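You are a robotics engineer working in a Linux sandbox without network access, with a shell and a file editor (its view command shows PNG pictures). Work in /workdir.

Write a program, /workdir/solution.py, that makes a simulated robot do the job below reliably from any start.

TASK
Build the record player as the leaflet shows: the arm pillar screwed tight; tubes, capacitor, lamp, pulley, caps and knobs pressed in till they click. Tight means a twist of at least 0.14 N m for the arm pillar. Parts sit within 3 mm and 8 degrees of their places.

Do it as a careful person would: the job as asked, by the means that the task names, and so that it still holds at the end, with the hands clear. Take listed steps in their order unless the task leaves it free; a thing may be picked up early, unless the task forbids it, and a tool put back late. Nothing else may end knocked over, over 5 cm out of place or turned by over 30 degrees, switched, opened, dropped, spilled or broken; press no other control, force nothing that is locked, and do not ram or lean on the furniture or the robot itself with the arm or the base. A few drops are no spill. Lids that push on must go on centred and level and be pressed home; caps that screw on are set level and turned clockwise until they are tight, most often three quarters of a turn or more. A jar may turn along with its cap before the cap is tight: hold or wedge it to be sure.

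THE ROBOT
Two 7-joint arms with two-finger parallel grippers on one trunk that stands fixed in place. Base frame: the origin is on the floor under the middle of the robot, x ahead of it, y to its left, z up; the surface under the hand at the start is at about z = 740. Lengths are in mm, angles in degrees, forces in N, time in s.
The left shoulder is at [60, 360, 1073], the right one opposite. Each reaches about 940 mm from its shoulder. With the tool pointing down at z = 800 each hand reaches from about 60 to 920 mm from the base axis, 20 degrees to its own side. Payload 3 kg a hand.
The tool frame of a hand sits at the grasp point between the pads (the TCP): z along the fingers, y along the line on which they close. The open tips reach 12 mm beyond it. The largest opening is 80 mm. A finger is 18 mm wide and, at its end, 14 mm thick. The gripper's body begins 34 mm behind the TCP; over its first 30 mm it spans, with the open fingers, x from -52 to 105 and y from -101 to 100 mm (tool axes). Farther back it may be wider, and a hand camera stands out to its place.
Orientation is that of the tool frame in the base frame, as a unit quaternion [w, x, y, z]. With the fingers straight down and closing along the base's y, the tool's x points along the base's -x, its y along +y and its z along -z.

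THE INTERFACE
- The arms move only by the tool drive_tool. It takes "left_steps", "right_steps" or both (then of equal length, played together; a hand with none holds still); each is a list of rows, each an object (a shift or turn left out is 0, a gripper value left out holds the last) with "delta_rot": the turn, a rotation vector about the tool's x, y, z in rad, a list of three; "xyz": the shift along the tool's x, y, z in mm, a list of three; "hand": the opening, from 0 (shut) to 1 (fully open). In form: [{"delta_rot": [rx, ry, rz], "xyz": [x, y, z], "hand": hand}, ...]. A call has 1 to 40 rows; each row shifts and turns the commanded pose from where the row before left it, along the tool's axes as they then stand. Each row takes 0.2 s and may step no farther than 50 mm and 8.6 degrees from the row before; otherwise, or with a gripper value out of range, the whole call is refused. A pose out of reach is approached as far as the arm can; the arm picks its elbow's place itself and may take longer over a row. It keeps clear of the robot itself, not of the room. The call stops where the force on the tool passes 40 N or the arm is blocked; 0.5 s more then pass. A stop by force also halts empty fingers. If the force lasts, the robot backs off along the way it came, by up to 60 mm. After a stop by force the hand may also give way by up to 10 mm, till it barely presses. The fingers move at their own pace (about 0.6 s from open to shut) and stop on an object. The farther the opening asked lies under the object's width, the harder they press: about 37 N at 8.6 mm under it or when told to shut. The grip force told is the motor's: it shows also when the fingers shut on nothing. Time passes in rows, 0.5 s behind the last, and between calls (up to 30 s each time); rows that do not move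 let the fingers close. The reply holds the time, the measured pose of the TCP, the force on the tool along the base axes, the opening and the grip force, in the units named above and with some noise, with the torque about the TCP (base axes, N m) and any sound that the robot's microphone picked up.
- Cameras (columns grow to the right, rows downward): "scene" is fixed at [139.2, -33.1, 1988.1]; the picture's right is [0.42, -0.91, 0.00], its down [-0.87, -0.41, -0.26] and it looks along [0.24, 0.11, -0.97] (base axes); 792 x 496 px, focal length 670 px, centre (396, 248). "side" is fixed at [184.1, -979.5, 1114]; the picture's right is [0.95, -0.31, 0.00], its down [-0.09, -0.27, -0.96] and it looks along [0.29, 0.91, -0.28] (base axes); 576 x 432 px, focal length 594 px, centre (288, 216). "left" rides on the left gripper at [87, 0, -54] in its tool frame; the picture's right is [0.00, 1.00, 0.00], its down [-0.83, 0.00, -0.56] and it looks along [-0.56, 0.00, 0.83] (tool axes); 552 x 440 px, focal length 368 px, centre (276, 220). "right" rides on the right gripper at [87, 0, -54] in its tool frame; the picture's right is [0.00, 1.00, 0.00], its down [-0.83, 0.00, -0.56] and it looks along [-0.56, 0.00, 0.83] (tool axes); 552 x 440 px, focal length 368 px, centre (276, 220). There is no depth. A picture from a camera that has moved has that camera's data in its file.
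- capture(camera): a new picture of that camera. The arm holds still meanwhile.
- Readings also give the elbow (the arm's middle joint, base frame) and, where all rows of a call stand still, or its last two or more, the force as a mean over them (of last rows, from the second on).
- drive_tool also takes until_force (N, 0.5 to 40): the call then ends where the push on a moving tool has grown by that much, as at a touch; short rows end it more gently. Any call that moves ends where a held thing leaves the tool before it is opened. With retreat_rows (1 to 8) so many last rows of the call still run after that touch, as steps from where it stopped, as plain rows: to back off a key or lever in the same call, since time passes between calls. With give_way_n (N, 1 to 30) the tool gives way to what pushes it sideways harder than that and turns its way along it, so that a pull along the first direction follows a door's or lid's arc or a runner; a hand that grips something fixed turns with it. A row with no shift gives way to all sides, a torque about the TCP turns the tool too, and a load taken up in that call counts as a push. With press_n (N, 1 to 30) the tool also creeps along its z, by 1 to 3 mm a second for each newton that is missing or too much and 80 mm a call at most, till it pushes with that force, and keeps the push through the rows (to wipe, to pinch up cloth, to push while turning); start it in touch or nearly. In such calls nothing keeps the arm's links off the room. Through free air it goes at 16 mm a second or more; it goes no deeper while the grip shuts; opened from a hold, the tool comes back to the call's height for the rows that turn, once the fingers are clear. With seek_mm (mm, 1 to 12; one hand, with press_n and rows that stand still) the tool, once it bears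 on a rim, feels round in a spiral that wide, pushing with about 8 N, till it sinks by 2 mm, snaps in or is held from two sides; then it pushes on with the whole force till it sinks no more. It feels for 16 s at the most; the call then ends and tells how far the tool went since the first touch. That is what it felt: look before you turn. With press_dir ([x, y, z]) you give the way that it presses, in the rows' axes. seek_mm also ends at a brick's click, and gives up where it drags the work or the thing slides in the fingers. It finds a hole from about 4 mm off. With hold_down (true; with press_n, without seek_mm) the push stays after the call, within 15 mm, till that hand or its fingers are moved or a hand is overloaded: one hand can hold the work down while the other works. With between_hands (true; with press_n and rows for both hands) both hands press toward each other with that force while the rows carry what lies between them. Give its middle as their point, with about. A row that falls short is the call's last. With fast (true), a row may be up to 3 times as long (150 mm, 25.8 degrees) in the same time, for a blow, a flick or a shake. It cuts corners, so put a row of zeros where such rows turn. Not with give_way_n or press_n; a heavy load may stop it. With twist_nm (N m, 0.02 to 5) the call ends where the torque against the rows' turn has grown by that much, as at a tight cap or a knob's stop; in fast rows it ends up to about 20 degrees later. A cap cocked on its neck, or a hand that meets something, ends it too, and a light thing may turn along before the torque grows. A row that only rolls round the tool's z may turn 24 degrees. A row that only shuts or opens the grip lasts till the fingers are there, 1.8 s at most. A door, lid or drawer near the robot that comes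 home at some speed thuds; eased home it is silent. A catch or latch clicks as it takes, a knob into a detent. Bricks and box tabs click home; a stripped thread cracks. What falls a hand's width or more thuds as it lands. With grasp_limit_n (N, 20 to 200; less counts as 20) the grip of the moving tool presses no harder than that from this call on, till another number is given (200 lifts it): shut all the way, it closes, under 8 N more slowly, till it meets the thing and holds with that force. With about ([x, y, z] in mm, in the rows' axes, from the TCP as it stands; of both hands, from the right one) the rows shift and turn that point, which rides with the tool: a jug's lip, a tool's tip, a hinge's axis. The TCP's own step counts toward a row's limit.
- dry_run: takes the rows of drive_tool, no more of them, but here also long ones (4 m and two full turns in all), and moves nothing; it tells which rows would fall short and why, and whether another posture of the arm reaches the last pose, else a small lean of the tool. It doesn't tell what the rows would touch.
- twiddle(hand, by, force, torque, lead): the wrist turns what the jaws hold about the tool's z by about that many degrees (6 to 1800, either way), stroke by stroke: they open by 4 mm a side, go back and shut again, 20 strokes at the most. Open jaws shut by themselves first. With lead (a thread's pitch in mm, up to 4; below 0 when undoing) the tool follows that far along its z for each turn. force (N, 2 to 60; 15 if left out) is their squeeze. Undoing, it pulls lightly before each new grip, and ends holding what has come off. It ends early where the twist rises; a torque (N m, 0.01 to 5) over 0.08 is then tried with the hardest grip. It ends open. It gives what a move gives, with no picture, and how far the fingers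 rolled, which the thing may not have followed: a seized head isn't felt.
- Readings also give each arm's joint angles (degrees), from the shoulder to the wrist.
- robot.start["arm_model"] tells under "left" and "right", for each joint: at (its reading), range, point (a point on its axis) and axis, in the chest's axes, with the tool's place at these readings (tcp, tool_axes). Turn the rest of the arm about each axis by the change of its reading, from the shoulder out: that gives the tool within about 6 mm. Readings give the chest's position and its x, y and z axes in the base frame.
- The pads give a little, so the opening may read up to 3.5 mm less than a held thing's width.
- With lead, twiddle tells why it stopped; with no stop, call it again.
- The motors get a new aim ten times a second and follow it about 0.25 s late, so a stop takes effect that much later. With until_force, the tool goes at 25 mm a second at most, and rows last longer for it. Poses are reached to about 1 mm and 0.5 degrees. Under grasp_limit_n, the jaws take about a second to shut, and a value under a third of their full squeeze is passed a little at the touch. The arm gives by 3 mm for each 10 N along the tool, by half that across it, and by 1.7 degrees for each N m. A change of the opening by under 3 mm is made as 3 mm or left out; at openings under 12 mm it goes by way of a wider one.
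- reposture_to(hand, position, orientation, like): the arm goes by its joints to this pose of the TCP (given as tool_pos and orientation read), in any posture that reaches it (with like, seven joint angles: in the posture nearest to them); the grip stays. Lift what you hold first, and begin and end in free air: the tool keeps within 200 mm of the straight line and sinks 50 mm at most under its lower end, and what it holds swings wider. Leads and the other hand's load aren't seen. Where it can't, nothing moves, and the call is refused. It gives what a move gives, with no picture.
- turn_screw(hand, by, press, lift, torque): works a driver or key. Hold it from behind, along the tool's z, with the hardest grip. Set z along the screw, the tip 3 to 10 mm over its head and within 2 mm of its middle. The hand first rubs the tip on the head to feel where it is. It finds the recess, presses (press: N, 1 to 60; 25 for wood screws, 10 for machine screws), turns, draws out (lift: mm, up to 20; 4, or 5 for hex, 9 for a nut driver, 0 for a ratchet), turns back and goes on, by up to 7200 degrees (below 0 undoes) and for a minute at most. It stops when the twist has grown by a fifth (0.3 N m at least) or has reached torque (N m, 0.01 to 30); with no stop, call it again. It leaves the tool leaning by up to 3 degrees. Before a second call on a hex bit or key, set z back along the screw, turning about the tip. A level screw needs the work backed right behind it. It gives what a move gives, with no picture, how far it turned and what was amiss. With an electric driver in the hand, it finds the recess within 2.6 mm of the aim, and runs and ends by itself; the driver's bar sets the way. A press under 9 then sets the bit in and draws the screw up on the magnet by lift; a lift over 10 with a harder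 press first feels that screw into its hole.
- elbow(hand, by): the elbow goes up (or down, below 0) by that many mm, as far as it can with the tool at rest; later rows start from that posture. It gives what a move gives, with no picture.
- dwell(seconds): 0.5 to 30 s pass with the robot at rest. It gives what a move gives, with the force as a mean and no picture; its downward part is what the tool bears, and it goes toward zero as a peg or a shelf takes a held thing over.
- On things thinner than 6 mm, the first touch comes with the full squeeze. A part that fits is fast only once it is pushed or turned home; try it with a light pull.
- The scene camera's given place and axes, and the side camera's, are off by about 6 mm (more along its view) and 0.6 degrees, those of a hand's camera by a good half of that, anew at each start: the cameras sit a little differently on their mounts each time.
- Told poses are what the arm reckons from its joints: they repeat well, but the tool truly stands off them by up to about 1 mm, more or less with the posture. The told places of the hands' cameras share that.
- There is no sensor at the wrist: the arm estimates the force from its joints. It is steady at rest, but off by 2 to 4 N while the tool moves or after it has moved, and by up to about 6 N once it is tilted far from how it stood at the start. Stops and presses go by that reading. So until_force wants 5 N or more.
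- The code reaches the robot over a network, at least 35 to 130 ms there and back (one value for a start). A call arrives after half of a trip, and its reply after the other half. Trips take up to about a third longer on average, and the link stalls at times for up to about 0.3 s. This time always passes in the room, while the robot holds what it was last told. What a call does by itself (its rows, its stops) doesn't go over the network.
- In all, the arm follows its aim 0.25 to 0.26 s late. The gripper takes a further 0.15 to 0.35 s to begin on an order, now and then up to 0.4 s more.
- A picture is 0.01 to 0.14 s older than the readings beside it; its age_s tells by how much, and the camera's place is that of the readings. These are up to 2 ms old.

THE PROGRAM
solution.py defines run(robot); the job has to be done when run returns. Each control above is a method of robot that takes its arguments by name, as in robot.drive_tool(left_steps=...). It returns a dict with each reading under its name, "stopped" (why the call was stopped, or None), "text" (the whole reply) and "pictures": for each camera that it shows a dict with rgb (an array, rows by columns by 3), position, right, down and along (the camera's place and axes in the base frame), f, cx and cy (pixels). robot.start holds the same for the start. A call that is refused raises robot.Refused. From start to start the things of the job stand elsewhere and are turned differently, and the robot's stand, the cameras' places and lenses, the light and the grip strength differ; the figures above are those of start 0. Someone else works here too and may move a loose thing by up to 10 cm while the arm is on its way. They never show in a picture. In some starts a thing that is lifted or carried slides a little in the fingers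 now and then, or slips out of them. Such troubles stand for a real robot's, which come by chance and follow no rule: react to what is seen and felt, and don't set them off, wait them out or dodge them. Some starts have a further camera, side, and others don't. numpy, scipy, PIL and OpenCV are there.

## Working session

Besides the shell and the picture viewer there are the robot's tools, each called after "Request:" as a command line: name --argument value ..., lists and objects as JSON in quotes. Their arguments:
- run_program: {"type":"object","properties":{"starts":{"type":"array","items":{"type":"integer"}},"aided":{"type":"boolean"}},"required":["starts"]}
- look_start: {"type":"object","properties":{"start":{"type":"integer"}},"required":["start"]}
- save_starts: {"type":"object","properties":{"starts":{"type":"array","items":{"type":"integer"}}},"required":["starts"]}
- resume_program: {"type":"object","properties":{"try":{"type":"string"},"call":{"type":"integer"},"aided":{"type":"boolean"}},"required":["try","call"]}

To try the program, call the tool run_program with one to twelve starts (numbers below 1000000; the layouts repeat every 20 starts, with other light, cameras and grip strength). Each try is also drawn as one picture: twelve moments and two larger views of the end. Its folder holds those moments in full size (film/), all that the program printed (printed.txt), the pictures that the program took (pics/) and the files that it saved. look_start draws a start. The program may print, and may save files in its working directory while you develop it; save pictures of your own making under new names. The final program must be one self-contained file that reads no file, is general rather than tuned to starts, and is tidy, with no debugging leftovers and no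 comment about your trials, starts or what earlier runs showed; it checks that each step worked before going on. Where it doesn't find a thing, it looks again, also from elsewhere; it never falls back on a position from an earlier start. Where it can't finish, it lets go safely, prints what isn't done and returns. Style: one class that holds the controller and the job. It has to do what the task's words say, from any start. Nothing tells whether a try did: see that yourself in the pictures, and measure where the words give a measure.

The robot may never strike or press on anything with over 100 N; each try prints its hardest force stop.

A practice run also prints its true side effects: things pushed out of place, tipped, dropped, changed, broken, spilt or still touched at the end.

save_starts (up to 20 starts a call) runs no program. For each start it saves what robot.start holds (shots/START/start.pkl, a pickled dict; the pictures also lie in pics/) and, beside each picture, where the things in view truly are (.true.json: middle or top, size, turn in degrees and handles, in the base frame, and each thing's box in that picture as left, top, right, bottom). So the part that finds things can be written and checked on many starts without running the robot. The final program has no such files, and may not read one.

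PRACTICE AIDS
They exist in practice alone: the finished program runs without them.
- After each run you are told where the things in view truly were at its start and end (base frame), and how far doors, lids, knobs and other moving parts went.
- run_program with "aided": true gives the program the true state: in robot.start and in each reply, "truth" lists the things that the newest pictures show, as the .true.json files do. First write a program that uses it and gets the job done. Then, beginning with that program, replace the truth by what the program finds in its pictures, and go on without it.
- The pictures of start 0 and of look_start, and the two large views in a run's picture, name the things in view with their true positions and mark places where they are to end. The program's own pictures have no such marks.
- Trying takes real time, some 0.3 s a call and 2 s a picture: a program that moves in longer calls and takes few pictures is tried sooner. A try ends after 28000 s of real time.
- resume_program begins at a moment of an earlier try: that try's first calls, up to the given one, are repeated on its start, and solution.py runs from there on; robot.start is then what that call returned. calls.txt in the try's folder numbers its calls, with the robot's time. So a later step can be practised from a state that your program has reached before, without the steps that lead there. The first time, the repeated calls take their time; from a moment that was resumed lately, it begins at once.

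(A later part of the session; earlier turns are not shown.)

```bash
cd /workdir; cat src/00_head.py src/10_models.py src/12_robot.py
```

```text
"""Builds the record player of the leaflet with two arms and their hand cameras.

Every thing is modelled by a few rods and boxes. The same models serve to find the things in
pictures (by fitting their edges) and to choose grasps and paths that touch nothing else.
Lengths are in mm; angles are in degrees unless they are joint angles or rotation vectors.
"""
import math
from collections import Counter
from copy import copy
from functools import cache
from types import SimpleNamespace as Record

import cv2
import numpy as np
from scipy import ndimage
from scipy.optimize import least_squares
from scipy.spatial.transform import Rotation

UP = np.array([0.0, 0.0, 1.0])
TOOL_DOWN = np.diag([-1.0, 1.0, -1.0])

# Colours as they look from above in neutral light.
WHITE = (225, 225, 225)
GREY = (105, 105, 100)
BEIGE = (205, 188, 150)
CREAM = (191, 184, 155)
PAPER = (190, 180, 165)
WINE = (135, 55, 55)
SOCKET = (62, 46, 44)
FOIL = (190, 190, 190)
STEEL = (150, 152, 148)
CHROME = (140, 141, 136)
SILVER = (175, 177, 178)
GLASS = (106, 110, 106)
BLACK = (42, 42, 41)
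COAL = (54, 54, 54)
SLATE = (66, 67, 69)
MAT = (53, 60, 63)
BRASS = (152, 122, 48)
COPPER = (135, 88, 52)
COIL = (138, 103, 52)
BROWN = (98, 71, 56)
RED = (152, 57, 56)
BLUE = (66, 92, 145)
GREEN = (66, 128, 78)


def rod(z0, z1, radius, colour, top_radius=None, hole=0.0, at=(0.0, 0.0)):
    """An upright cylinder or cone, possibly bored."""
    top_radius = radius if top_radius is None else top_radius
    at, widest = np.array(at, float), max(radius, top_radius)
    return Record(round=True, z0=z0, z1=z1, r0=radius, r1=top_radius, hole=hole, at=at,
                  low=np.r_[at - widest, z0], high=np.r_[at + widest, z1], colour=np.log(colour))


def cap(radius, height, bevel, bore, colour):
    """A cylinder with a bevelled top, bored from below."""
    return [rod(0, height - bevel, radius, colour, hole=bore), rod(height - bevel, height, radius, colour, radius - 0.75 * bevel)]


def box(xs, ys, zs, colour):
    low, high = np.array([xs, ys, zs], float).T
    return Record(round=False, low=low, high=high, colour=np.log(colour))


def fence(at, inner, wall, height, colour):
    """Four walls round a rectangular seat of the given inner half sizes."""
    (x, y), (a, b) = at, inner
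    return [box((x - a - wall, x + a + wall), sorted((y + s * b, y + s * (b + wall))), (0, height), colour)
            for s in (-1, 1)] + \
           [box(sorted((x + s * a, x + s * (a + wall))), (y - b, y + b), (0, height), colour) for s in (-1, 1)]


def turn(axis, degrees):
    return Rotation.from_euler(axis, degrees, degrees=True).as_matrix()


def spin(vector):
    return Rotation.from_rotvec(vector).as_matrix()


def rotvec(matrix):
    return Rotation.from_matrix(matrix).as_rotvec()


def unit(vector):
    return vector / np.maximum(np.linalg.norm(vector, axis=-1, keepdims=True), 1e-9)


DECK_HALF = (121.0, 166.0)
DECK_HEIGHT = 62.0
PIN = (150, 148, 140)


def pin(at, radius, height, foot=0.0):
    """A steel pin with a tapered tip."""
    return [rod(foot, height - 4, radius, PIN, at=at), rod(height - 4, height, radius, PIN, 0.6 * radius, at=at)]


# The chassis, about the middle of its top: x to its back, y to its left.
DECK = [
    box((-121, 121), (-166, 166), (-0.3, 0), BEIGE), box((-121, 121), (-166, 166), (-DECK_HEIGHT, -0.3), WINE),
    rod(0, 8, 15.3, SOCKET, hole=10, at=(96.5, 140.4)), rod(0, 8, 15.3, SOCKET, hole=10, at=(96.5, 90.3)),
    rod(0, 7, 17.8, SOCKET, hole=12.6, at=(96.5, 36.1)), rod(0, 6, 11.8, SOCKET, hole=6.8, at=(36.2, -60.1)),
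    *fence((92.2, -28), (17.9, 21), 2.4, 6.4, PIN), *fence((-50, -122.1), (7.9, 7.9), 3.2, 10, SOCKET),
    *pin((-23.9, 68), 4, 57.5), *pin((-3.05, 28.3), 2.5, 15), rod(0, 3.6, 7, PIN, at=(-23.9, 7.5)),
    *pin((-23.9, 7.5), 2.9, 20.3, 3.6), *pin((-10, -60.1), 3, 14.5), *pin((-56, -60.1), 3, 14.5),
    *pin((-100.1, -60.1), 3, 14.5), rod(0, 14.3, 3.4, PIN, at=(62.6, -121.9))]

# The leaflet's board, about the middle of its lower edge, with z up along it.
LEAFLET_HALF = 211.0
LEAFLET_LEAN = 31.0
LEAFLET = [box((0, 2), (-LEAFLET_HALF, LEAFLET_HALF), (0, 305), PAPER)]

# What lies beyond the table's edges, about the chassis: nothing is sought there, and the arms keep out of it.
SURROUNDINGS = [box((480, 1500), (-1500, 1500), (-800, 1200), GREY), box((-1000, -255), (-1500, 1500), (-800, 1 - DECK_HEIGHT), GREY),
                *[box((-1000, 1500), sorted((740 * side, 1500 * side)), (-800, 1200), GREY) for side in (-1, 1)]]

# Costs by which grasps are chosen: of one that only does for shifting a part, and of laying a part down on the way.
SHAKY, RELAY = 6.0, 5.0


def grip(width, z0, z1, at=(0.0, 0.0), yaws=(0,), cost=0.0):
    """An upright stretch of a part that the pads can hold, and the headings from which they can."""
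    return [Record(width=width, z0=z0, z1=z1, at=np.r_[at, 0.0], yaw=yaw, cost=cost) for yaw in yaws]


def kind(shape, keys, grips=None, lies=None, symmetry=0):
    """A kind of part, about the middle of its underside as it is to stand.

    keys: colour, place and radius of its most telling patches. lies: tilt and height of the origin
    if it comes lying on its side. symmetry: how many ways round it looks alike (0: it is round).
    """
    grips = grips or grip(2 * shape[0].r0, shape[0].z0, shape[0].z1)
    return Record(shape=shape, keys=keys, grips=grips, lies=lies, symmetry=symmetry)


KINDS = {
    "platter": kind([rod(0, 19, 87.5, STEEL), rod(19, 19.2, 85.5, MAT), rod(19, 39.7, 19, STEEL, hole=4.5),
                     *[rod(19.2, 19.3, 30.2 + 9.6 * k, STEEL, hole=27.8 + 9.6 * k) for k in range(6)]],
                    [(STEEL, (0, 0, 35), 18)], grip(38, 20, 39)),
    "tone arm": kind([box((-6, 6), (-132, -10), (1.7, 11), CREAM), rod(0, 11.1, 12, CREAM, hole=3.7),
                      box((-6, 6), (10, 50), (1.8, 7), CREAM), *pin((0, 40), 3, 26.2, 7),
                      box((-10, 10), (-167.3, -132), (0, 13.6), CREAM), box((-5, 5), (-163, -139.5), (13.6, 14.3), BRASS)],
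                     [(BRASS, (0, -151, 14), 6)],
                     grip(12, 1.7, 11, (0, -65), (90, 270)) + grip(12, 1.7, 11, (0, -30), (90, 270), 1.0)
                     + grip(6, 8, 22, (0, 40), range(0, 360, 20), SHAKY), symmetry=1),
    "transformer": kind([box((-19.9, 19.9), (-16.9, 16.9), (0, 4), STEEL), box((-19.9, 19.9), (-7.9, 7.9), (4, 39.5), SLATE),
                         box((-10.1, 10.1), (-16.5, 16.5), (6, 32.1), COIL)], [(SLATE, (0, 0, 30), 14)],
                        grip(39.8, 6, 39, yaws=[90]) + grip(34, 8, 30, cost=0.5), symmetry=2),
    "capacitor": kind([rod(0, 3, 10, COAL, 11.7), rod(3, 10, 11.7, COAL), rod(10, 55.2, 15.8, BLUE), rod(55.2, 57.2, 13.4, FOIL)],
                      [(BLUE, (0, 0, 33), 17)], grip(31.6, 12, 54), (90, 16.0)),
    "idler wheel": kind([rod(0, 10, 20.6, BLACK, hole=14.1), rod(0, 10.1, 14.1, STEEL, hole=3.5)], [(STEEL, (0, 0, 10), 12)]),
    "tube": kind([rod(0, 9.8, 8.9, GREY), rod(9.8, 25.6, 15.2, COAL), rod(25.6, 61, 13.1, GLASS), rod(61, 73, 13.1, GLASS, 6)],
                 [(COAL, (0, 0, 18), 11), (GLASS, (0, 0, 50), 14)], grip(26.6, 26, 59) + grip(30.4, 10, 25.5), (94, 17.3)),
    "arm pillar": kind([*cap(13.4, 35.9, 1.8, 0, CHROME), rod(35.9, 36, 12.05, SILVER), *pin((0, 0), 2.85, 60, 36)],
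                       [(STEEL, (0, 0, 18), 13)], lies=(90, 13.3)),
    "spindle cap": kind(cap(15.9, 15.9, 1.7, 4.6, RED), [(RED, (0, 0, 10), 15)]),
    "speed knob": kind(cap(13.5, 17.8, 2.3, 3.6, BROWN), [(BROWN, (0, 0, 12), 13)]),
    "control knob": kind(cap(11.55, 18.5, 2.4, 3.6, CREAM), [(CREAM, (0, 0, 15), 11)]),
    "bearing": kind([rod(0, 20.9, 10.9, COPPER, hole=4.8)], [(COPPER, (0, 0, 14), 11)]),
    "pivot cap": kind(cap(10.65, 17, 1.5, 3.5, BRASS), [(BRASS, (0, 0, 11), 11)]),
    "pulley": kind(cap(7.9, 17.8, 1.3, 3.1, BRASS), [(BRASS, (0, 0, 11), 8)]),
    "lamp": kind([rod(0, 2.5, 4.6, STEEL, 6.1), rod(2.5, 6.6, 6.1, STEEL), rod(6.6, 15.3, 9, STEEL),
                  rod(15.3, 20.7, 7.8, GREEN, 6.8), rod(20.7, 23.2, 6.8, GREEN, 3.7)],
                 [(GREEN, (0, 0, 19), 5)], grip(18, 6.6, 15.3), (90, 9.0)),
    "arm rest": kind([box((-6.75, 6.75), (-6.75, 6.75), (0, 31.8), COAL), box((-13, 13), (-7, 7), (31.8, 35), COAL),
                      box((9, 13), (-7, 7), (35, 43.8), COAL), box((-13, -9), (-7, 7), (35, 43.8), COAL)],
                     [(COAL, (0, 0, 28), 11)], grip(14, 12, 35) + grip(26, 32, 43.5, yaws=[90], cost=0.5), symmetry=2),
    "counterweight": kind([rod(0, 14.3, 12, SLATE, hole=3.5)], [(COAL, (0, 0, 9), 11)]),
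}


def step(name, place, entry, yaw=0.0, clicks=False, screws=False, on="chassis", short=0.0):
    """Where a part ends on the thing that carries it, and the height at which it first meets its pin or socket.

    short: how far above its place the fingers have to let it go, for want of room or of a firm base.
    """
    return Record(name=name, place=np.array(place, float), lead=entry - place[2], yaw=yaw,
                  clicks=clicks, screws=screws, on=on, short=short)


# The leaflet's steps, in their order.
STEPS = [
    step("bearing", (-23.9, 68, 0), 57.5), step("pulley", (-3.05, 28.3, 0), 15, clicks=True),
    step("idler wheel", (-23.9, 7.5, 3.6), 20.3),
    step("platter", (-23.9, 68, 5), 57.5),
    step("spindle cap", (-23.9, 68, 45), 57.5, clicks=True),
    step("capacitor", (96.5, 36.1, 0), 7, clicks=True), step("tube", (96.5, 90.3, 0), 8, clicks=True),
    step("tube", (96.5, 140.4, 0), 8, clicks=True),
    step("lamp", (36.2, -60.1, 0), 6, clicks=True, short=3.5), step("transformer", (92.2, -28, 0), 6.4, 90),
    step("speed knob", (-10, -60.1, 0), 14.5, clicks=True), step("control knob", (-56, -60.1, 0), 14.5, clicks=True),
    step("control knob", (-100.1, -60.1, 0), 14.5, clicks=True),
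    step("arm pillar", (62.6, -121.9, 0), 14.3, screws=True), step("arm rest", (-50, -122.1, 0), 10, 90),
    step("tone arm", (62.6, -121.9, 36), 60, -90),
    step("counterweight", (0, 40, 8.5), 26, on="tone arm", short=1.0), step("pivot cap", (62.6, -121.9, 48.3), 60, clicks=True)]

# The pitch of the pillar's thread, and the twist (N m) to which it is tightened: safely above the 0.14 asked for.
THREAD, TWIST = 1.25, 0.25

# How well pictures agree with a part: enough to try no other place or pose, to need no closer look,
# to go on believing in it, and to think that it may be there.
CERTAIN, CLEAR, SURE, DOUBTFUL = 0.62, 0.5, 0.4, 0.32
def mirrored(opening, pieces):
    """Boxes on both fingers; their y counts outward from the pad's face."""
    return [box(xs, sorted(side * (opening / 2 + y) for y in ys), zs, colour) for xs, ys, zs, colour in pieces for side in (-1, 1)]


# A finger as the hand's camera sees it (pad, plate and slanting stem), and the room that it takes.
STEM = [((-9, 9), (8.2, 18), (-11, -6.8), WHITE), ((-9.5, 9.5), (10, 22), (-17, -11), WHITE),
        ((-10.5, 10.5), (12, 26), (-36, -17), WHITE)]
FINGER_SEEN = [((-7.5, 9.1), (-0.4, 9.3), (-6.5, 9.05), BLACK), ((-7, 9), (9.3, 14.4), (-6.8, 9.05), WHITE)] + STEM
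TIP = 12.0


def fingertip(inward=0.0, around=0.0):
    """The room that a fingertip takes, with some more toward the other finger and round its edges."""
    return [((-9 - around, 9 + around), (-inward, 14.5), (-6.8 - around, TIP + around), BLACK)]


# The gripper's body, the box on its back, the camera with its stalk, and the wrist.
HAND = [box((-17.5, 17.5), (-103, 103), (-60, -34), STEEL), box((-31, 31), (-103, 103), (-104, -60), STEEL),
        box((-52, -28), (-17, 17), (-82, -46.5), STEEL), box((84, 95), (-14, 14), (-56, -50), BLACK),
        box((74, 100), (-14, 14), (-62, -56), BLACK), box((74, 107), (-14, 14), (-81, -63), BLACK),
        box((30, 76), (-10, 10), (-95, -66), BLACK),
        rod(-175, -104, 46, STEEL), box((-25, 25), (40, 93), (-155, -113), STEEL)]

# Balls round the arm: the joint whose point they hang on, whose axis they lie along, how far, and their radii.
ARM_BALLS = [(6, 6, 90, 52), (6, 6, 125, 52), (4, 5, 0, 62), (4, 5, 55, 58), (4, 5, -55, 58),
             (4, 4, 90, 85), (4, 4, 180, 80), (4, 4, 270, 72), (3, 3, 0, 100)]

NEAT_POSTURE = np.radians([0, 20, 0, 110, 0, 55, 0])

# How high the hand waits above a grasp for its first and second look, and the room beside each pad.
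HOVER, NEAR = 85.0, 30.0
GAP = 3.0

# The cost of passing anything with less than a margin beside and a height above it: margin, height, cost.
FINGER_ROOM = [(1, 0.7, np.inf), (2, 0.7, 2.5), (3, 1.2, 0.8), (5, 0.7, 0.6), (8, 0.7, 0.3)]
HAND_ROOM = [(2, 2.0, np.inf), (3, 3.0, 1.5), (5, 5.0, 1.0), (8, 8.0, 0.6), (12, 12.0, 0.3)]

# Steps of a row (mm) for carrying a part, for going where something might stand, and for meeting what does.
CARRYING, CAUTIOUS, GENTLE = 12.0, 2.4, 1.0

# How far a carried part and its hand keep from everything.
LEEWAY = 16.0

# How far the arm gives (mm for each N) along the tool's axes.
GIVE = np.array([0.15, 0.15, 0.3])

# How many times a step is begun before it is given up; a time when nothing could even be tried counts for five.
TRIES = 20


class Trouble(Exception):
    """A step didn't go as planned."""


class RecordPlayerBuilder:
    def __init__(self, robot):
        self.robot, self.heard = robot, ""
        self.arms = [self.read_arm("left", 1), self.read_arm("right", -1)]
        self.absorb(robot.start)
        for arm in self.arms:
            arm.camera = self.read_camera(arm)
            arm.rest = self.postures(arm, np.array([[330.0, 500.0 * arm.sign, 1260.0]]), turn("y", 10)[None] @ TOOL_DOWN)[0][0]
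        self.columns = [Record(shape=[rod(-400, 90, 100, STEEL)], p=arm.points[0], R=np.eye(3)) for arm in self.arms]
        self.table = 740.0
        self.deck = self.leaflet = None
        self.surroundings, self.loose, self.built, self.ghosts = [], [], [], []
        self.attempt = self.mishap = None
        self.failures, self.doubts = [], []
        self.hand_skin = self.skin(HAND, 6.0)

    def things(self, but=None):
        known = [self.deck, self.leaflet] + self.loose + self.built
        return [thing for thing in known if thing is not None and thing is not but]
```

```bash
cd /workdir; cat src/20_vision.py src/30_find.py
```

```text
    # ------------------------------------------------------------------ models in pictures

    @staticmethod
    def cast_solid(solid, eye, rays):
        """Where rays from the eye first meet a solid: distances (inf for a miss) and normals."""
        rays = np.where(np.abs(rays) < 1e-9, 1e-9, rays)
        if not solid.round:
            one, other = (solid.low - eye) / rays, (solid.high - eye) / rays
            entry = np.minimum(one, other)
            depth = entry.max(1)
            depth[(depth > np.maximum(one, other).min(1)) | (depth < 0)] = np.inf
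            return depth, -np.sign(rays) * np.eye(3)[entry.argmax(1)]
        start, flat = eye[:2] - solid.at, rays[:, :2]
        taper = (solid.r1 - solid.r0) / (solid.z1 - solid.z0)
        height, radius = (solid.z1, solid.r1) if eye[2] > solid.z0 else (solid.z0, solid.r0)
        depth = (height - eye[2]) / rays[:, 2]
        off = np.hypot(*(start + depth[:, None] * flat).T)
        depth[(off > radius) | (off < solid.hole) | (depth < 0)] = np.inf
        normal = np.outer(-np.sign(rays[:, 2]), UP)
        walls = [(solid.r0, taper, 1)] + ([(solid.hole, 0.0, -1)] if solid.hole else [])
        for radius, slope, side in walls:
            level = radius + slope * (eye[2] - solid.z0)
            a = (flat ** 2).sum(1) - (slope * rays[:, 2]) ** 2 + 1e-12
            b = flat @ start - level * slope * rays[:, 2]
            square = b * b - a * (start @ start - level * level)
            t = (-b - side * np.sqrt(np.maximum(square, 0))) / a
            z = eye[2] + t * rays[:, 2]
            hit = (square > 0) & (t > 0) & (t < depth) & (z >= solid.z0) & (z <= solid.z1)
            depth[hit] = t[hit]
            normal[hit, :2] = side * unit(start + t[hit, None] * flat[hit])
            normal[hit, 2] = -slope
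        return depth, unit(normal)

    @staticmethod
    def may_hit(low, high, eye, rays):
        """Which rays pass through the ball round a box."""
        towards = (low + high) / 2 - eye
        return towards @ towards - np.maximum(rays @ towards, 0) ** 2 < (high - low) @ (high - low) / 4 + 1

    def cast(self, view, pixels, things):
        """What pixels should show: depth, log colour and the index of the thing (-1 for the table)."""
        rays = self.rays(view, pixels)
        depth = (self.table - view.p[2]) / np.minimum(rays[:, 2], -1e-6)
        colour = np.tile(np.log(GREY), (len(rays), 1))
        index = np.full(len(rays), -1)
        for number, thing in enumerate(things):
            eye, local = (view.p - thing.p) @ thing.R, rays @ thing.R
            reached = np.flatnonzero(self.may_hit(*self.bounds(thing.shape), eye, local))
            for solid in thing.shape if len(reached) else ():
                near = reached[self.may_hit(solid.low, solid.high, eye, local[reached])]
                if len(near):
                    found, normal = self.cast_solid(solid, eye, local[near])
                    first = found < depth[near]
                    near = near[first]
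                    shade = np.log(0.6 + 0.4 * np.maximum(normal[first] @ thing.R[2], -0.3))
                    depth[near], index[near] = found[first], number
                    colour[near] = solid.colour + shade[:, None]
        return depth, colour, index

    @staticmethod
    def bounds(shape):
        return np.min([solid.low for solid in shape], 0), np.max([solid.high for solid in shape], 0)

    def middle(self, part):
        return part.p + part.R @ np.mean(self.bounds(part.shape), 0)

    @staticmethod
    def rays(view, pixels):
        return unit(np.c_[(pixels - view.centre) / view.f, np.ones(len(pixels))] @ view.R.T)

    @staticmethod
    def project(view, points):
        local = (points - view.p) @ view.R
        return view.centre + view.f * local[..., :2] / np.maximum(local[..., 2:], 1.0)

    @staticmethod
    def in_frame(view, pixels, border=0):
        size = np.array(view.rgb.shape[1::-1]) - 1
        return ((pixels >= border) & (pixels <= size - border)).all(-1)

    @staticmethod
    def sample(image, pixels):
        grid = np.asarray(pixels, np.float32)
        return cv2.remap(image, grid.reshape(len(grid), -1, 2), None, cv2.INTER_LINEAR,
                         borderMode=cv2.BORDER_REPLICATE).reshape(grid.shape[:-1] + image.shape[2:])

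    @staticmethod
    def slopes(view):
        """How the picture's colours change along its rows and down its columns, relative to their brightness."""
        blurred = cv2.GaussianBlur(view.rgb, (0, 0), 0.8)
        return [cv2.Sobel(blurred, -1, *order, scale=0.25) / (view.smooth + np.float32(8)) for order in ((1, 0), (0, 1))]

    @staticmethod
    def outline(shape, eye, step):
        """Points and tangents along a shape's edges and along its contours as seen from the eye."""
        points, tangents, lines = [], [], []
        for s in shape:
            if not s.round:
                for axis in range(3):
                    for corner in np.ndindex(2, 2):
                        start = np.where(np.insert(corner, axis, 0), s.high, s.low)
                        lines.append((start, np.where(np.arange(3) == axis, s.high, start)))
                continue
            for z, r in ((s.z0, s.r0), (s.z1, s.r1), (s.z0, s.hole), (s.z1, s.hole)):
                if r:
                    angle = np.linspace(0, 2 * np.pi, max(8, int(2 * np.pi * r / step)), endpoint=False)
                    cos, sin = np.cos(angle), np.sin(angle)
                    points.append(np.c_[s.at[0] + r * cos, s.at[1] + r * sin, np.full(len(cos), z)])
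                    tangents.append(np.c_[-sin, cos, 0 * cos])
            away = eye[:2] - s.at
            level = (s.r0 + (s.r1 - s.r0) * (eye[2] - s.z0) / (s.z1 - s.z0)) / (np.hypot(*away) + 1e-9)
            for side in (-1, 1) if abs(level) < 1 else ():
                angle = math.atan2(away[1], away[0]) + side * math.acos(level)
                out = np.array([math.cos(angle), math.sin(angle)])
                lines.append((np.r_[s.at + s.r0 * out, s.z0], np.r_[s.at + s.r1 * out, s.z1]))
        for start, end in lines:
            count = int(np.linalg.norm(end - start) / step + 0.5)
            if count:
                points.append(start + np.outer((np.arange(count) + 0.5) / count, end - start))
                tangents.append(np.tile(unit(end - start), (count, 1)))
        return np.vstack(points), np.vstack(tangents)

    def edges(self, view, thing, others, spacing=3.0):
        """The thing's visible edges: points, pixels, normals and the colour step across each."""
        eye = (view.p - thing.p) @ thing.R
        low, high = self.bounds(thing.shape)
        step = spacing * np.linalg.norm(eye - (low + high) / 2) / view.f
        local, tangents = self.outline(thing.shape, eye, step)
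        points = local @ thing.R.T + thing.p
        pixels = self.project(view, points)
        along = unit(self.project(view, points + 0.1 * tangents @ thing.R.T) - pixels)
        normals = np.c_[-along[:, 1], along[:, 0]]
        keep = np.flatnonzero(self.in_frame(view, pixels, 3))
        probes = pixels[keep] + np.array([0, 0.7, -0.7])[:, None, None] * normals[keep]
        depth, colour, index = self.cast(view, probes.reshape(-1, 2), [thing] + others)
        colour, index = colour.reshape(3, -1, 3), index.reshape(3, -1)
        contrast = colour[1] - colour[2]
        plain = np.linalg.norm(contrast, axis=1) > 0.4
        faint = ~plain & (index[1] != index[2])
        contrast[faint] = 1.0
        seen = depth[:len(keep)] > np.linalg.norm(points[keep] - view.p, axis=1) - 1.0
        seen &= (plain | faint) & (index[1:] == 0).any(0)
        keep = keep[seen]
        return Record(index=keep, points=points[keep], pixels=pixels[keep], normals=normals[keep],
                      contrast=unit(contrast[seen]), faint=faint[seen])

    @staticmethod
    def response(gradient, edges):
        """How strongly colour gradients (edge, trial, colour) agree with the edges' expected steps."""
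        strength = np.einsum("ntc,nc->nt", gradient, edges.contrast)
        return np.where(edges.faint[:, None], 0.7 * np.abs(strength), strength)

    def match(self, view, edges, reach):
        """For each model edge, the offset of the picture's edge along its normal, and its strength."""
        offsets = np.arange(-reach - 0.5, reach + 0.6, 0.5)
        line = edges.pixels[:, None] + offsets[:, None] * edges.normals[:, None]
        half = 0.6 * edges.normals[:, None]
        ahead, behind = self.sample(view.rgb, line + half), self.sample(view.rgb, line - half)
        mean = self.sample(view.smooth, edges.pixels)[:, None] + 8.0
        strength = self.response((ahead - behind) / mean, edges)
        middle = strength[:, 1:-1]
        peak = (middle >= strength[:, :-2]) & (middle > strength[:, 2:])
        merit = peak * np.sqrt(np.clip(middle, 0, 0.6)) * np.exp(-0.5 * (offsets[1:-1] / reach) ** 2)
        best, rows = merit.argmax(1) + 1, np.arange(len(line))
        before, top, after = (strength[rows, best + k] for k in (-1, 0, 1))
        shift = 0.25 * (before - after) / np.minimum(before - 2 * top + after, -1e-6)
        top = np.minimum(top, np.where(edges.faint, 0.13, 1.0)) * (merit.max(1) > 0)
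        return offsets[best] + np.clip(shift, -0.25, 0.25), top

    def mismatch(self, view, thing, others, reach):
        """The offsets and strengths of a thing's edges, and how they change as it shifts and turns."""
        edges = self.edges(view, thing, others)
        if not len(edges.pixels):
            return np.zeros(0), np.zeros(0), np.zeros((0, 3)), np.zeros((0, 3))
        local = (edges.points - view.p) @ view.R
        slant = (edges.normals * local[:, :2]).sum(1) / local[:, 2]
        push = np.c_[edges.normals, -slant] * view.f / local[:, 2:] @ view.R.T
        return *self.match(view, edges, reach), push, edges.points

    @staticmethod
    def solve(rows, offset, strength, reach, sofar):
        """The step that best removes the offsets, heedless of stray ones, and the share of edges that then fit."""
        trust, step = np.clip((strength - 0.05) / 0.25, 0, 1), np.zeros(len(sofar))
        for width in reach * np.array([1, 0.6, 0.4, 0.3, 0.3]):
            weight = trust / (1 + ((offset - rows @ step) / width) ** 2) ** 2
            step = np.linalg.solve(rows.T @ (rows * weight[:, None]) + np.eye(len(step)), rows.T @ (weight * offset) - sofar)
        fits = np.clip(strength / 0.15, 0, 1) * (np.abs(offset - rows @ step) < 1.2)
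        return step, float(fits.sum() / max(len(fits), 1))

    def fit(self, views, thing, others, freedom, reaches=(6, 3, 2, 1.5), axes=np.eye(3), pivot=None):
        """Moves the thing till its edges lie on those of the pictures; gives the share that do.

        freedom: how far it may be expected to shift (mm) and turn (degrees) along each of the axes.
        """
        basis = np.kron(np.eye(2), axes) * np.r_[freedom[:3], np.radians(freedom[3:])]
        pivot = thing.p if pivot is None else pivot
        total, share = np.zeros(6), 0.0
        for reach in reaches:
            found = [self.mismatch(view, thing, others + [view.fingers], reach) for view in views]
            offset, strength, push, points = map(np.concatenate, zip(*found))
            step, share = self.solve(np.c_[push, np.cross(points - pivot, push)] @ basis, offset, strength, reach, total)
            total += step
            shift, rotation = (basis @ step)[:3], spin((basis @ step)[3:])
            thing.p, thing.R, pivot = pivot + shift + rotation @ (thing.p - pivot), rotation @ thing.R, pivot + shift
        return share

    # ------------------------------------------------------------------ finding things

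    def mosaic(self, views, height, hidden):
        """A map of how far a level plane looks lighter and warmer than the table, 4 mm to the cell."""
        grid = np.stack(np.meshgrid(np.arange(150, 1200, 4.0), np.arange(-800, 800, 4.0), [height], indexing="ij"), -1)[:, :, 0]
        total, count = np.zeros(grid.shape[:2]), np.zeros(grid.shape[:2])
        for view in views:
            bare = self.expect(view, hidden)[1] < 0
            seen = np.log(view.rgb + 8)
            light, warm = seen.mean(2), seen[..., 0] - seen[..., 2]
            greyest = bare & (warm < np.percentile(warm[bare], 35)) & (light > np.percentile(light[bare], 15))
            pale = np.clip((light - np.median(light[greyest]) - 0.1) / 0.25, 0, 1)
            pale *= np.clip((warm - np.median(warm[greyest]) - 0.01) / 0.05, 0, 1)
            pixels = self.project(view, grid)
            shown = self.in_frame(view, pixels) & (self.sample(bare.astype(np.float32), pixels) > 0.99)
            total += shown * self.sample(pale.astype(np.float32), pixels)
            count += shown
        return grid, ((total - count / 2) / np.maximum(count, 1)).astype(np.float32)

    def find_patches(self, views, middle, span, light, dark, yaws, hidden):
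        """The turns and places round a middle at which one rectangle looks light and the rest of a larger one dark."""
        grid, pale = self.mosaic(views, middle[2], hidden)
        cells = np.stack(np.meshgrid(*[np.arange(-260, 261, 4.0)] * 2, [0.0], indexing="ij"), -1)[:, :, 0]
        scores = []
        for yaw in yaws:
            local = (cells @ turn("z", yaw))[..., :2]
            inner, outer = (((local >= low) & (local <= high)).all(-1) for low, high in (light, dark))
            kernel = inner / inner.sum() - (outer & ~inner) / (outer & ~inner).sum()
            scores.append(cv2.filter2D(pale, -1, kernel.astype(np.float32), borderType=cv2.BORDER_CONSTANT))
        best, turns = np.max(scores, 0), np.argmax(scores, 0)
        peaks = np.argwhere((best == ndimage.maximum_filter(best, 9)) & (np.abs(grid - middle)[..., :2] < span).all(-1))
        peaks = sorted(map(tuple, peaks), key=lambda cell: -best[cell])[:5]
        return [(yaws[turns[cell]], grid[cell]) for cell in peaks]

    def find_deck(self, views):
        half = np.array(DECK_HALF)
        for yaw, place in self.find_patches(views, [600, 0, self.table + DECK_HEIGHT], (350, 500), (-half, half),
                                            (-half - 20, half + 20), range(-90, 90, 3), []):
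            ways = [Record(name="chassis", shape=DECK, p=place, R=turn("z", yaw + more)) for more in (0, 180)]
            shown = [view for view in views if self.in_frame(view, self.project(view, place), -50)]
            shares = [np.mean([self.fit([view], copy(deck), [], (6, 6, 3, 0.3, 0.3, 2), (14, 10, 6, 3, 2)) for view in shown] or [0])
                      for deck in ways]
            if max(shares) > 0.5:
                deck = ways[int(np.argmax(shares))]
                self.fit(shown, deck, [], (6, 6, 2, 0, 0, 2), (10, 6, 4))
                return deck
        return None

    def find_leaflet(self, views):
        """The leaflet that leans behind the chassis."""
        half, found = LEAFLET_HALF, [(0.3, None)]
        for yaw, place in self.find_patches(views, self.deck.p + [260, 0, -DECK_HEIGHT], (130, 250), ((0, -half), (30, half)),
< truncated lines 259-270 >
...cast(view, pixels.reshape(-1, 2), things + [view.fingers])
        colour, index = colour.reshape(*pixels.shape[:2], 3), index.reshape(pixels.shape[:2])
        return [cv2.resize(image.astype(np.float32), (width, height), interpolation=cv2.INTER_NEAREST) for image in (colour, index)]

    def balance(self, view, things):
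        """Takes the light's strength and tint out of a picture, and marks what the known things don't explain."""
        seen, (expected, index) = np.log(view.rgb + 8), self.expect(view, things + self.surroundings)
        flat = cv2.erode((np.abs(cv2.Laplacian(expected[..., 0], -1)) < 1e-3).astype(np.uint8), np.ones((7, 7))) > 0
        bare = flat & ((index < 0) | np.isclose(expected[..., 0], math.log(BEIGE[0]), atol=0.01))
        gain = cv2.GaussianBlur(seen, (0, 0), 0.8) - expected
        local = np.median(gain[bare], 0) if bare.any() else np.zeros(3)
        for slack, size in ((0.3, 60), (0.15, 30), (0.1, 20)):
            weight = (bare * self.likeness(gain - local, np.zeros(3), 0.08, slack)).astype(np.float32)[::4, ::4, None] + 1e-4
            small = np.concatenate([(gain - local)[::4, ::4] * (weight - 1e-4), weight], 2).astype(np.float32)
            small = cv2.GaussianBlur(small, (0, 0), size / 4)
            local = local + cv2.resize(small[..., :3] / (small[..., 3:] + 0.01), seen.shape[1::-1])
        view.plain = (gain - local + expected).astype(np.float32)
        light = seen.mean(2)
        glints = cv2.GaussianBlur(np.clip(light - cv2.medianBlur(light, 5) - 0.08, 0, 0.2), (0, 0), 3) / 0.012
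        view.odd = (bare * np.clip(1 - self.likeness(gain - local, np.zeros(3), 0.1, 0.22) + glints, 0, 1)).astype(np.float32)

    @staticmethod
    def likeness(seen, colour, hue_slack=None, light_slack=0.4):
        """How alike log colours are, from 0 to 1."""
        gap = seen - colour
        light = gap.mean(-1)
        if hue_slack is None:
            hue_slack = 0.09 + 0.25 * np.linalg.norm(colour - colour.mean(-1, keepdims=True), axis=-1)
        return np.exp(-0.5 * (((gap - light[..., None]) ** 2).sum(-1) / hue_slack ** 2 + (light / light_slack) ** 2))

    def seeds(self, view, key, count=4):
        """Pixels at which a part's key patch may lie, each with its merit."""
        colour, _, radius = key
        size = radius * view.f / (view.p[2] - self.table) * max(-view.R[2, 2], 0.7)
        like = (view.odd * self.likeness(view.plain, np.log(colour))).astype(np.float32)
        blob = cv2.GaussianBlur(like, (0, 0), 0.6 * size) - 0.8 * cv2.GaussianBlur(like, (0, 0), 1.5 * size)
        rows, columns = np.nonzero((blob == ndimage.maximum_filter(blob, int(2 * size) | 1)) & (blob > 0.07))
        return sorted(zip(blob[rows, columns], np.c_[columns, rows].astype(float)), key=lambda seed: -seed[0])[:count]

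    def guesses(self, view, name, key, pixel, pose, others):
        """The likeliest places of a part in a resting pose (its axes and height) whose key patch lies near a pixel."""
        model, (lying, height) = KINDS[name], pose
        low, high = self.bounds(model.shape)
        step = min(12.0, 400 / np.linalg.norm(np.maximum(high - key[1], key[1] - low)))
        span = 360 if model.symmetry == 1 or abs(lying[2, 2]) < 0.99 else 180 if model.symmetry else 1
        scale = view.f / (view.p[2] - self.table)
        grain, reach = max(1.5, 0.8 * scale), (key[2] + 3) * scale
        shifts = np.stack(np.meshgrid(*[np.arange(-reach, reach + 0.1, grain)] * 2), -1).reshape(-1, 2)
        shifts = shifts[np.hypot(*shifts.T) < reach]
        others, slopes, found = others + [view.fingers], self.slopes(view), []
        spacing = max(4.0, 4 * scale, len(self.outline(model.shape, 300 * UP, 4 / scale)[0]) / 75)
        for yaw in np.arange(0, span, step):
            R = turn("z", yaw) @ lying
            patch = R @ key[1]

            def place(at):
                ray = self.rays(view, at[None])[0]
                return view.p + ray * (height + patch[2] - view.p[2]) / min(ray[2], -0.1) - patch

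            part = Record(name=name, shape=model.shape, R=R, p=place(pixel))
            edges = self.edges(view, part, others, spacing)
            if len(edges.pixels) > 8:
                spots = edges.pixels[:, None] + shifts
                gradient = sum(self.sample(slopes[k], spots) * edges.normals[:, None, k:k + 1] for k in (0, 1))
                score = np.clip(self.response(gradient, edges) / 0.3, -0.3, np.where(edges.faint, 0.5, 1)[:, None]).sum(0)
                best = np.argsort(-score)[:40]
                beside = (edges.pixels + np.array([2.5, -2.5])[:, None, None] * edges.normals).reshape(-1, 2)
                colours = self.cast(view, beside, [part] + others)[1]
                alike = self.likeness(self.sample(view.plain, beside[:, None] + shifts[best]), colours[:, None], None, 0.5).mean(0)
                score = score[best] / (len(spots) + 10) * alike
                part.p = place(pixel + shifts[best[score.argmax()]])
                found.append((score.max(), part))
        scores = np.array([score for score, _ in found])
        peaks = np.flatnonzero((scores >= np.roll(scores, 1)) & (scores >= np.roll(scores, -1)) & (scores > 0.15))
        return [found[k][1] for k in peaks[np.argsort(-scores[peaks])][:2]]

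    def colour_fit(self, view, part, others):
        """How much of the part is in view, how well its colours agree, and how bare it is round it."""
        low, high = self.bounds(part.shape)
        corners = np.array([np.where(corner, high, low) for corner in np.ndindex(2, 2, 2)])
        pixels = self.project(view, corners @ part.R.T + part.p)
        low, high = pixels.min(0), pixels.max(0)
        grid = np.stack(np.meshgrid(*np.linspace(1.1 * low - 0.1 * high, 1.1 * high - 0.1 * low, 32).T), -1).reshape(-1, 2)
        whole = self.cast(view, grid, [part])[2] == 0
        _, colour, index = self.cast(view, grid, [part] + others + [view.fingers])
        seen, framed = self.sample(view.plain, grid), self.in_frame(view, grid)
        inside = (index == 0) & framed
        ring = np.diff([ndimage.binary_dilation(whole.reshape(32, 32), iterations=k) for k in (1, 3)], axis=0).ravel()
        ring &= framed & (index != len(others) + 1)
        if not inside.any() or not ring.any():
            return 0.0, 0.0, 0.0
        return (inside.sum() / whole.sum(), self.likeness(seen[inside], colour[inside], None, 0.5).mean(),
                self.likeness(seen[ring], colour[ring] - 0.1, 0.12, 0.35).mean())

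    def showing(self, views, part, others, least):
        """The views in which at least this share of a part should be seen."""
        size = np.ptp(self.bounds(part.shape))
        views = [view for view in views if self.in_frame(view, self.project(view, part.p), -4 * size)]
        return [view for view in views if self.colour_fit(view, part, others)[0] > least]

    def judge(self, views, part, others, reaches=(4, 3, 2), freedom=(4, 4, 0, 0, 0, 8), least=0.5):
        """Fits a part to the pictures that show it; notes the share of its edges that fit, and how sure it is."""
        views, part.share, part.sure = self.showing(views, part, others, least), 0.0, 0.0
        if views:
            part.share = self.fit(views, part, others, freedom, reaches)
            _, colours, bare = np.mean([self.colour_fit(view, part, others) for view in views], 0)
            part.terms = part.share, colours, bare, len(views)  #D
            part.sure = part.share * math.sqrt(colours * bare)
        return part

    def polish(self, views, part, others, **options):
        """Tries poses near that of a resting part, and the part turned end for end; gives the surest."""
        middle, aside = KINDS[part.name].keys[0][1], unit(np.cross(UP, part.R[:, 2] + 0.1 * part.R[:, 1]))
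        nudges = [(0, 0, 0), (0, 3, 0), (0, -3, 0), (0, 0, 3), (0, 0, -3)]
        if abs(part.R[2, 2]) < 0.9:
            nudges += [(5, 2, 0), (-5, 2, 0), (5, -2, 0), (-5, -2, 0), (180, 0, 0), (180, 0, 4), (180, 0, -4)]
        tries = []
        for yaw, sideways, lengthways in nudges:
            new = copy(part)
            new.R = turn("z", yaw) @ part.R
            new.p = part.p + ((part.R - new.R) @ middle) * [1, 1, 0] + sideways * aside + lengthways * np.cross(aside, UP)
            tries.append(self.judge(views, new, others, (4, 3, 2, 2), **options))
        return max(tries, key=lambda new: new.sure + new.share / 4)

    @cache
    def resting_poses(self, name):
        """The ways in which a part can rest on a level top, the usual one first: its axes and its origin's height."""
        model = KINDS[name]
        points, (tilt, height) = self.skin(model.shape, np.ptp(self.bounds(model.shape)) / 40), model.lies or (0, 0.0)
        poses = [(turn("y", tilt), height)]
        for heading in range(0, 360 // model.symmetry if model.symmetry else 1, 90):
            ways = turn("y", np.arange(181.0)[:, None]) @ turn("z", heading)
            heights = -(ways[:, 2] @ points.T).min(1)
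            middles = heights + ways[:, 2] @ points.mean(0)
            for k in np.flatnonzero((middles == ndimage.minimum_filter(middles, 31, mode="mirror")) & (middles < 40)):
                if all(ways[k, 2] @ R[2] < 0.95 for R, _ in poses):
                    poses.append((ways[k], heights[k]))
        return poses

    @cache
    def leaning_poses(self, name):
        """Tilts all round, in which a fallen part may lie propped on something."""
        model, poses = KINDS[name], []
        points = self.skin(model.shape, np.ptp(self.bounds(model.shape)) / 10)
        for tilt in range(10, 180, 20):
            for heading in np.arange(0, 360 / model.symmetry if model.symmetry else 1, 22.5 / math.sin(math.radians(tilt))):
                R = turn("y", tilt) @ turn("z", heading)
                if np.ptp(points @ R[2]) < 95:
                    poses.append((R, -(points @ R[2]).min()))
        return poses

    def levels(self, view, pixel, others):
        """The heights of the tops on which something that shows at this pixel may lie."""
        ray = self.rays(view, pixel[None])[0]
        for top in [self.table] + [thing.p[2] + thing.shape[0].high[2] for thing in others if thing.name in ("chassis", "platter")]:
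            point = view.p + ray * (top + 10 - view.p[2]) / min(ray[2], -0.1)
            above, below = self.distance(np.array([point, point - 10 * UP]), others)
            if above > 0 and (top == self.table or below < 1) and self.distance(point - 10 * UP, self.surroundings) > 0:
                yield top

    def candidates(self, views, name, poses, others, wanted, leaning=False):
        """The places at which the pictures may show a part of this kind in one of the poses, the surest first."""
        found, freedom = [], (4, 4, 3, 6, 6, 8) if leaning else (4, 4, 0, 0, 0, 8)
        seeds = [(*seed, view, key) for view in views for key in KINDS[name].keys for seed in self.seeds(view, key)]
        for _, pixel, view, key in sorted(seeds, key=lambda seed: -seed[0])[:6 if leaning else 40]:
            certain = [part for part in found if part.sure > CERTAIN]
            if len(certain) >= wanted:
                break
            for pose in [(R, top + height) for top in self.levels(view, pixel, others + certain) for R, height in poses]:
                for part in self.guesses(view, name, key, pixel, pose, others):
                    if not any(self.alike(part, old) for old in found) and not self.overlap(part, certain):
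                        found.append(self.judge(views, part, others, freedom=freedom))
        best = []
        for part in sorted(found, key=lambda part: -part.sure):
            rivals = [other for other in best if other.R[2] @ part.R[2] > 0.95]
            if len(best) < 3 + min(len(poses), 5) and part.sure > SURE / 2 and not self.overlap(part, rivals):
                best.append(self.polish(views, part, others, freedom=freedom))
        for part in best:
            part.sure *= 0.82 if leaning else 1.0 if part.R[2] @ poses[0][0][2] > 0.95 else 0.92
        return sorted(best, key=lambda part: -part.sure)

    @staticmethod
    def alike(one, other):
        """Whether two poses of a part come to nearly the same."""
        symmetry, cosines = KINDS[one.name].symmetry, (one.R * other.R).sum(0)
        around = abs(cosines[0]) if symmetry == 2 else cosines[0] if symmetry else 1.0
        return np.linalg.norm(one.p - other.p) < 2.5 and min(around, cosines[2]) > 0.99

    def overlap(self, part, others):
        """Whether the part would share its room with one of the others."""
        core = np.array([np.mean(self.bounds([solid]), 0) for solid in part.shape]) @ part.R.T + part.p
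        return bool(others) and self.distance(core, others).min() < 0.5

    def missing(self):
        """The names of the parts that aren't accounted for."""
        known = self.things() + [arm.load for arm in self.arms if arm.load]
        return Counter(step.name for step in STEPS) - Counter(thing.name for thing in known)

    def forget(self, part):
        self.loose = [other for other in self.loose if other is not part]

    def take_stock(self, views, fallen=True):
        """Forgets the loose parts that the pictures don't bear out, and looks in them for all that are missing."""
        for view in views:
            self.balance(view, self.things())
        for part in self.loose:
            others = self.things(but=part)
            if self.showing(views, part, others, 0.8):
                seen = self.judge(views, copy(part), others)
                if seen.sure < SURE and seen.share < 0.75:
                    self.log('refuted', part.name, part.p, seen.sure, seen.share)  #D
                    self.forget(part)
        for view in views if self.missing() else ():
            self.balance(view, self.things())
        found = []
        for name in filter(self.missing().get, KINDS):
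            poses = self.resting_poses(name)[:None if fallen else 1]
            found += self.candidates(views, name, poses, self.things(), self.missing()[name])
            self.accept(found, CERTAIN)
            if fallen and name in self.missing():
                found += self.candidates(views, name, self.leaning_poses(name), self.things(), 1, leaning=True)
        self.accept(found, DOUBTFUL)
        self.log('stock', len(views), 'missing', list(self.missing()))  #D

    def accept(self, found, least):
        """Takes the surest candidates for the missing parts; where one has proved false before, only a clear one."""
        for part in sorted(found, key=lambda part: -part.sure):
            bar = CLEAR if self.overlap(part, [ghost for ghost in self.ghosts if ghost.name == part.name]) else 0.0
            if part.name in self.missing() and part.sure > max(least, bar) and not self.overlap(part, self.things()):
                self.loose.append(part)
                self.log('found', part.name, part.p, part.R[2], part.sure)  #D
```

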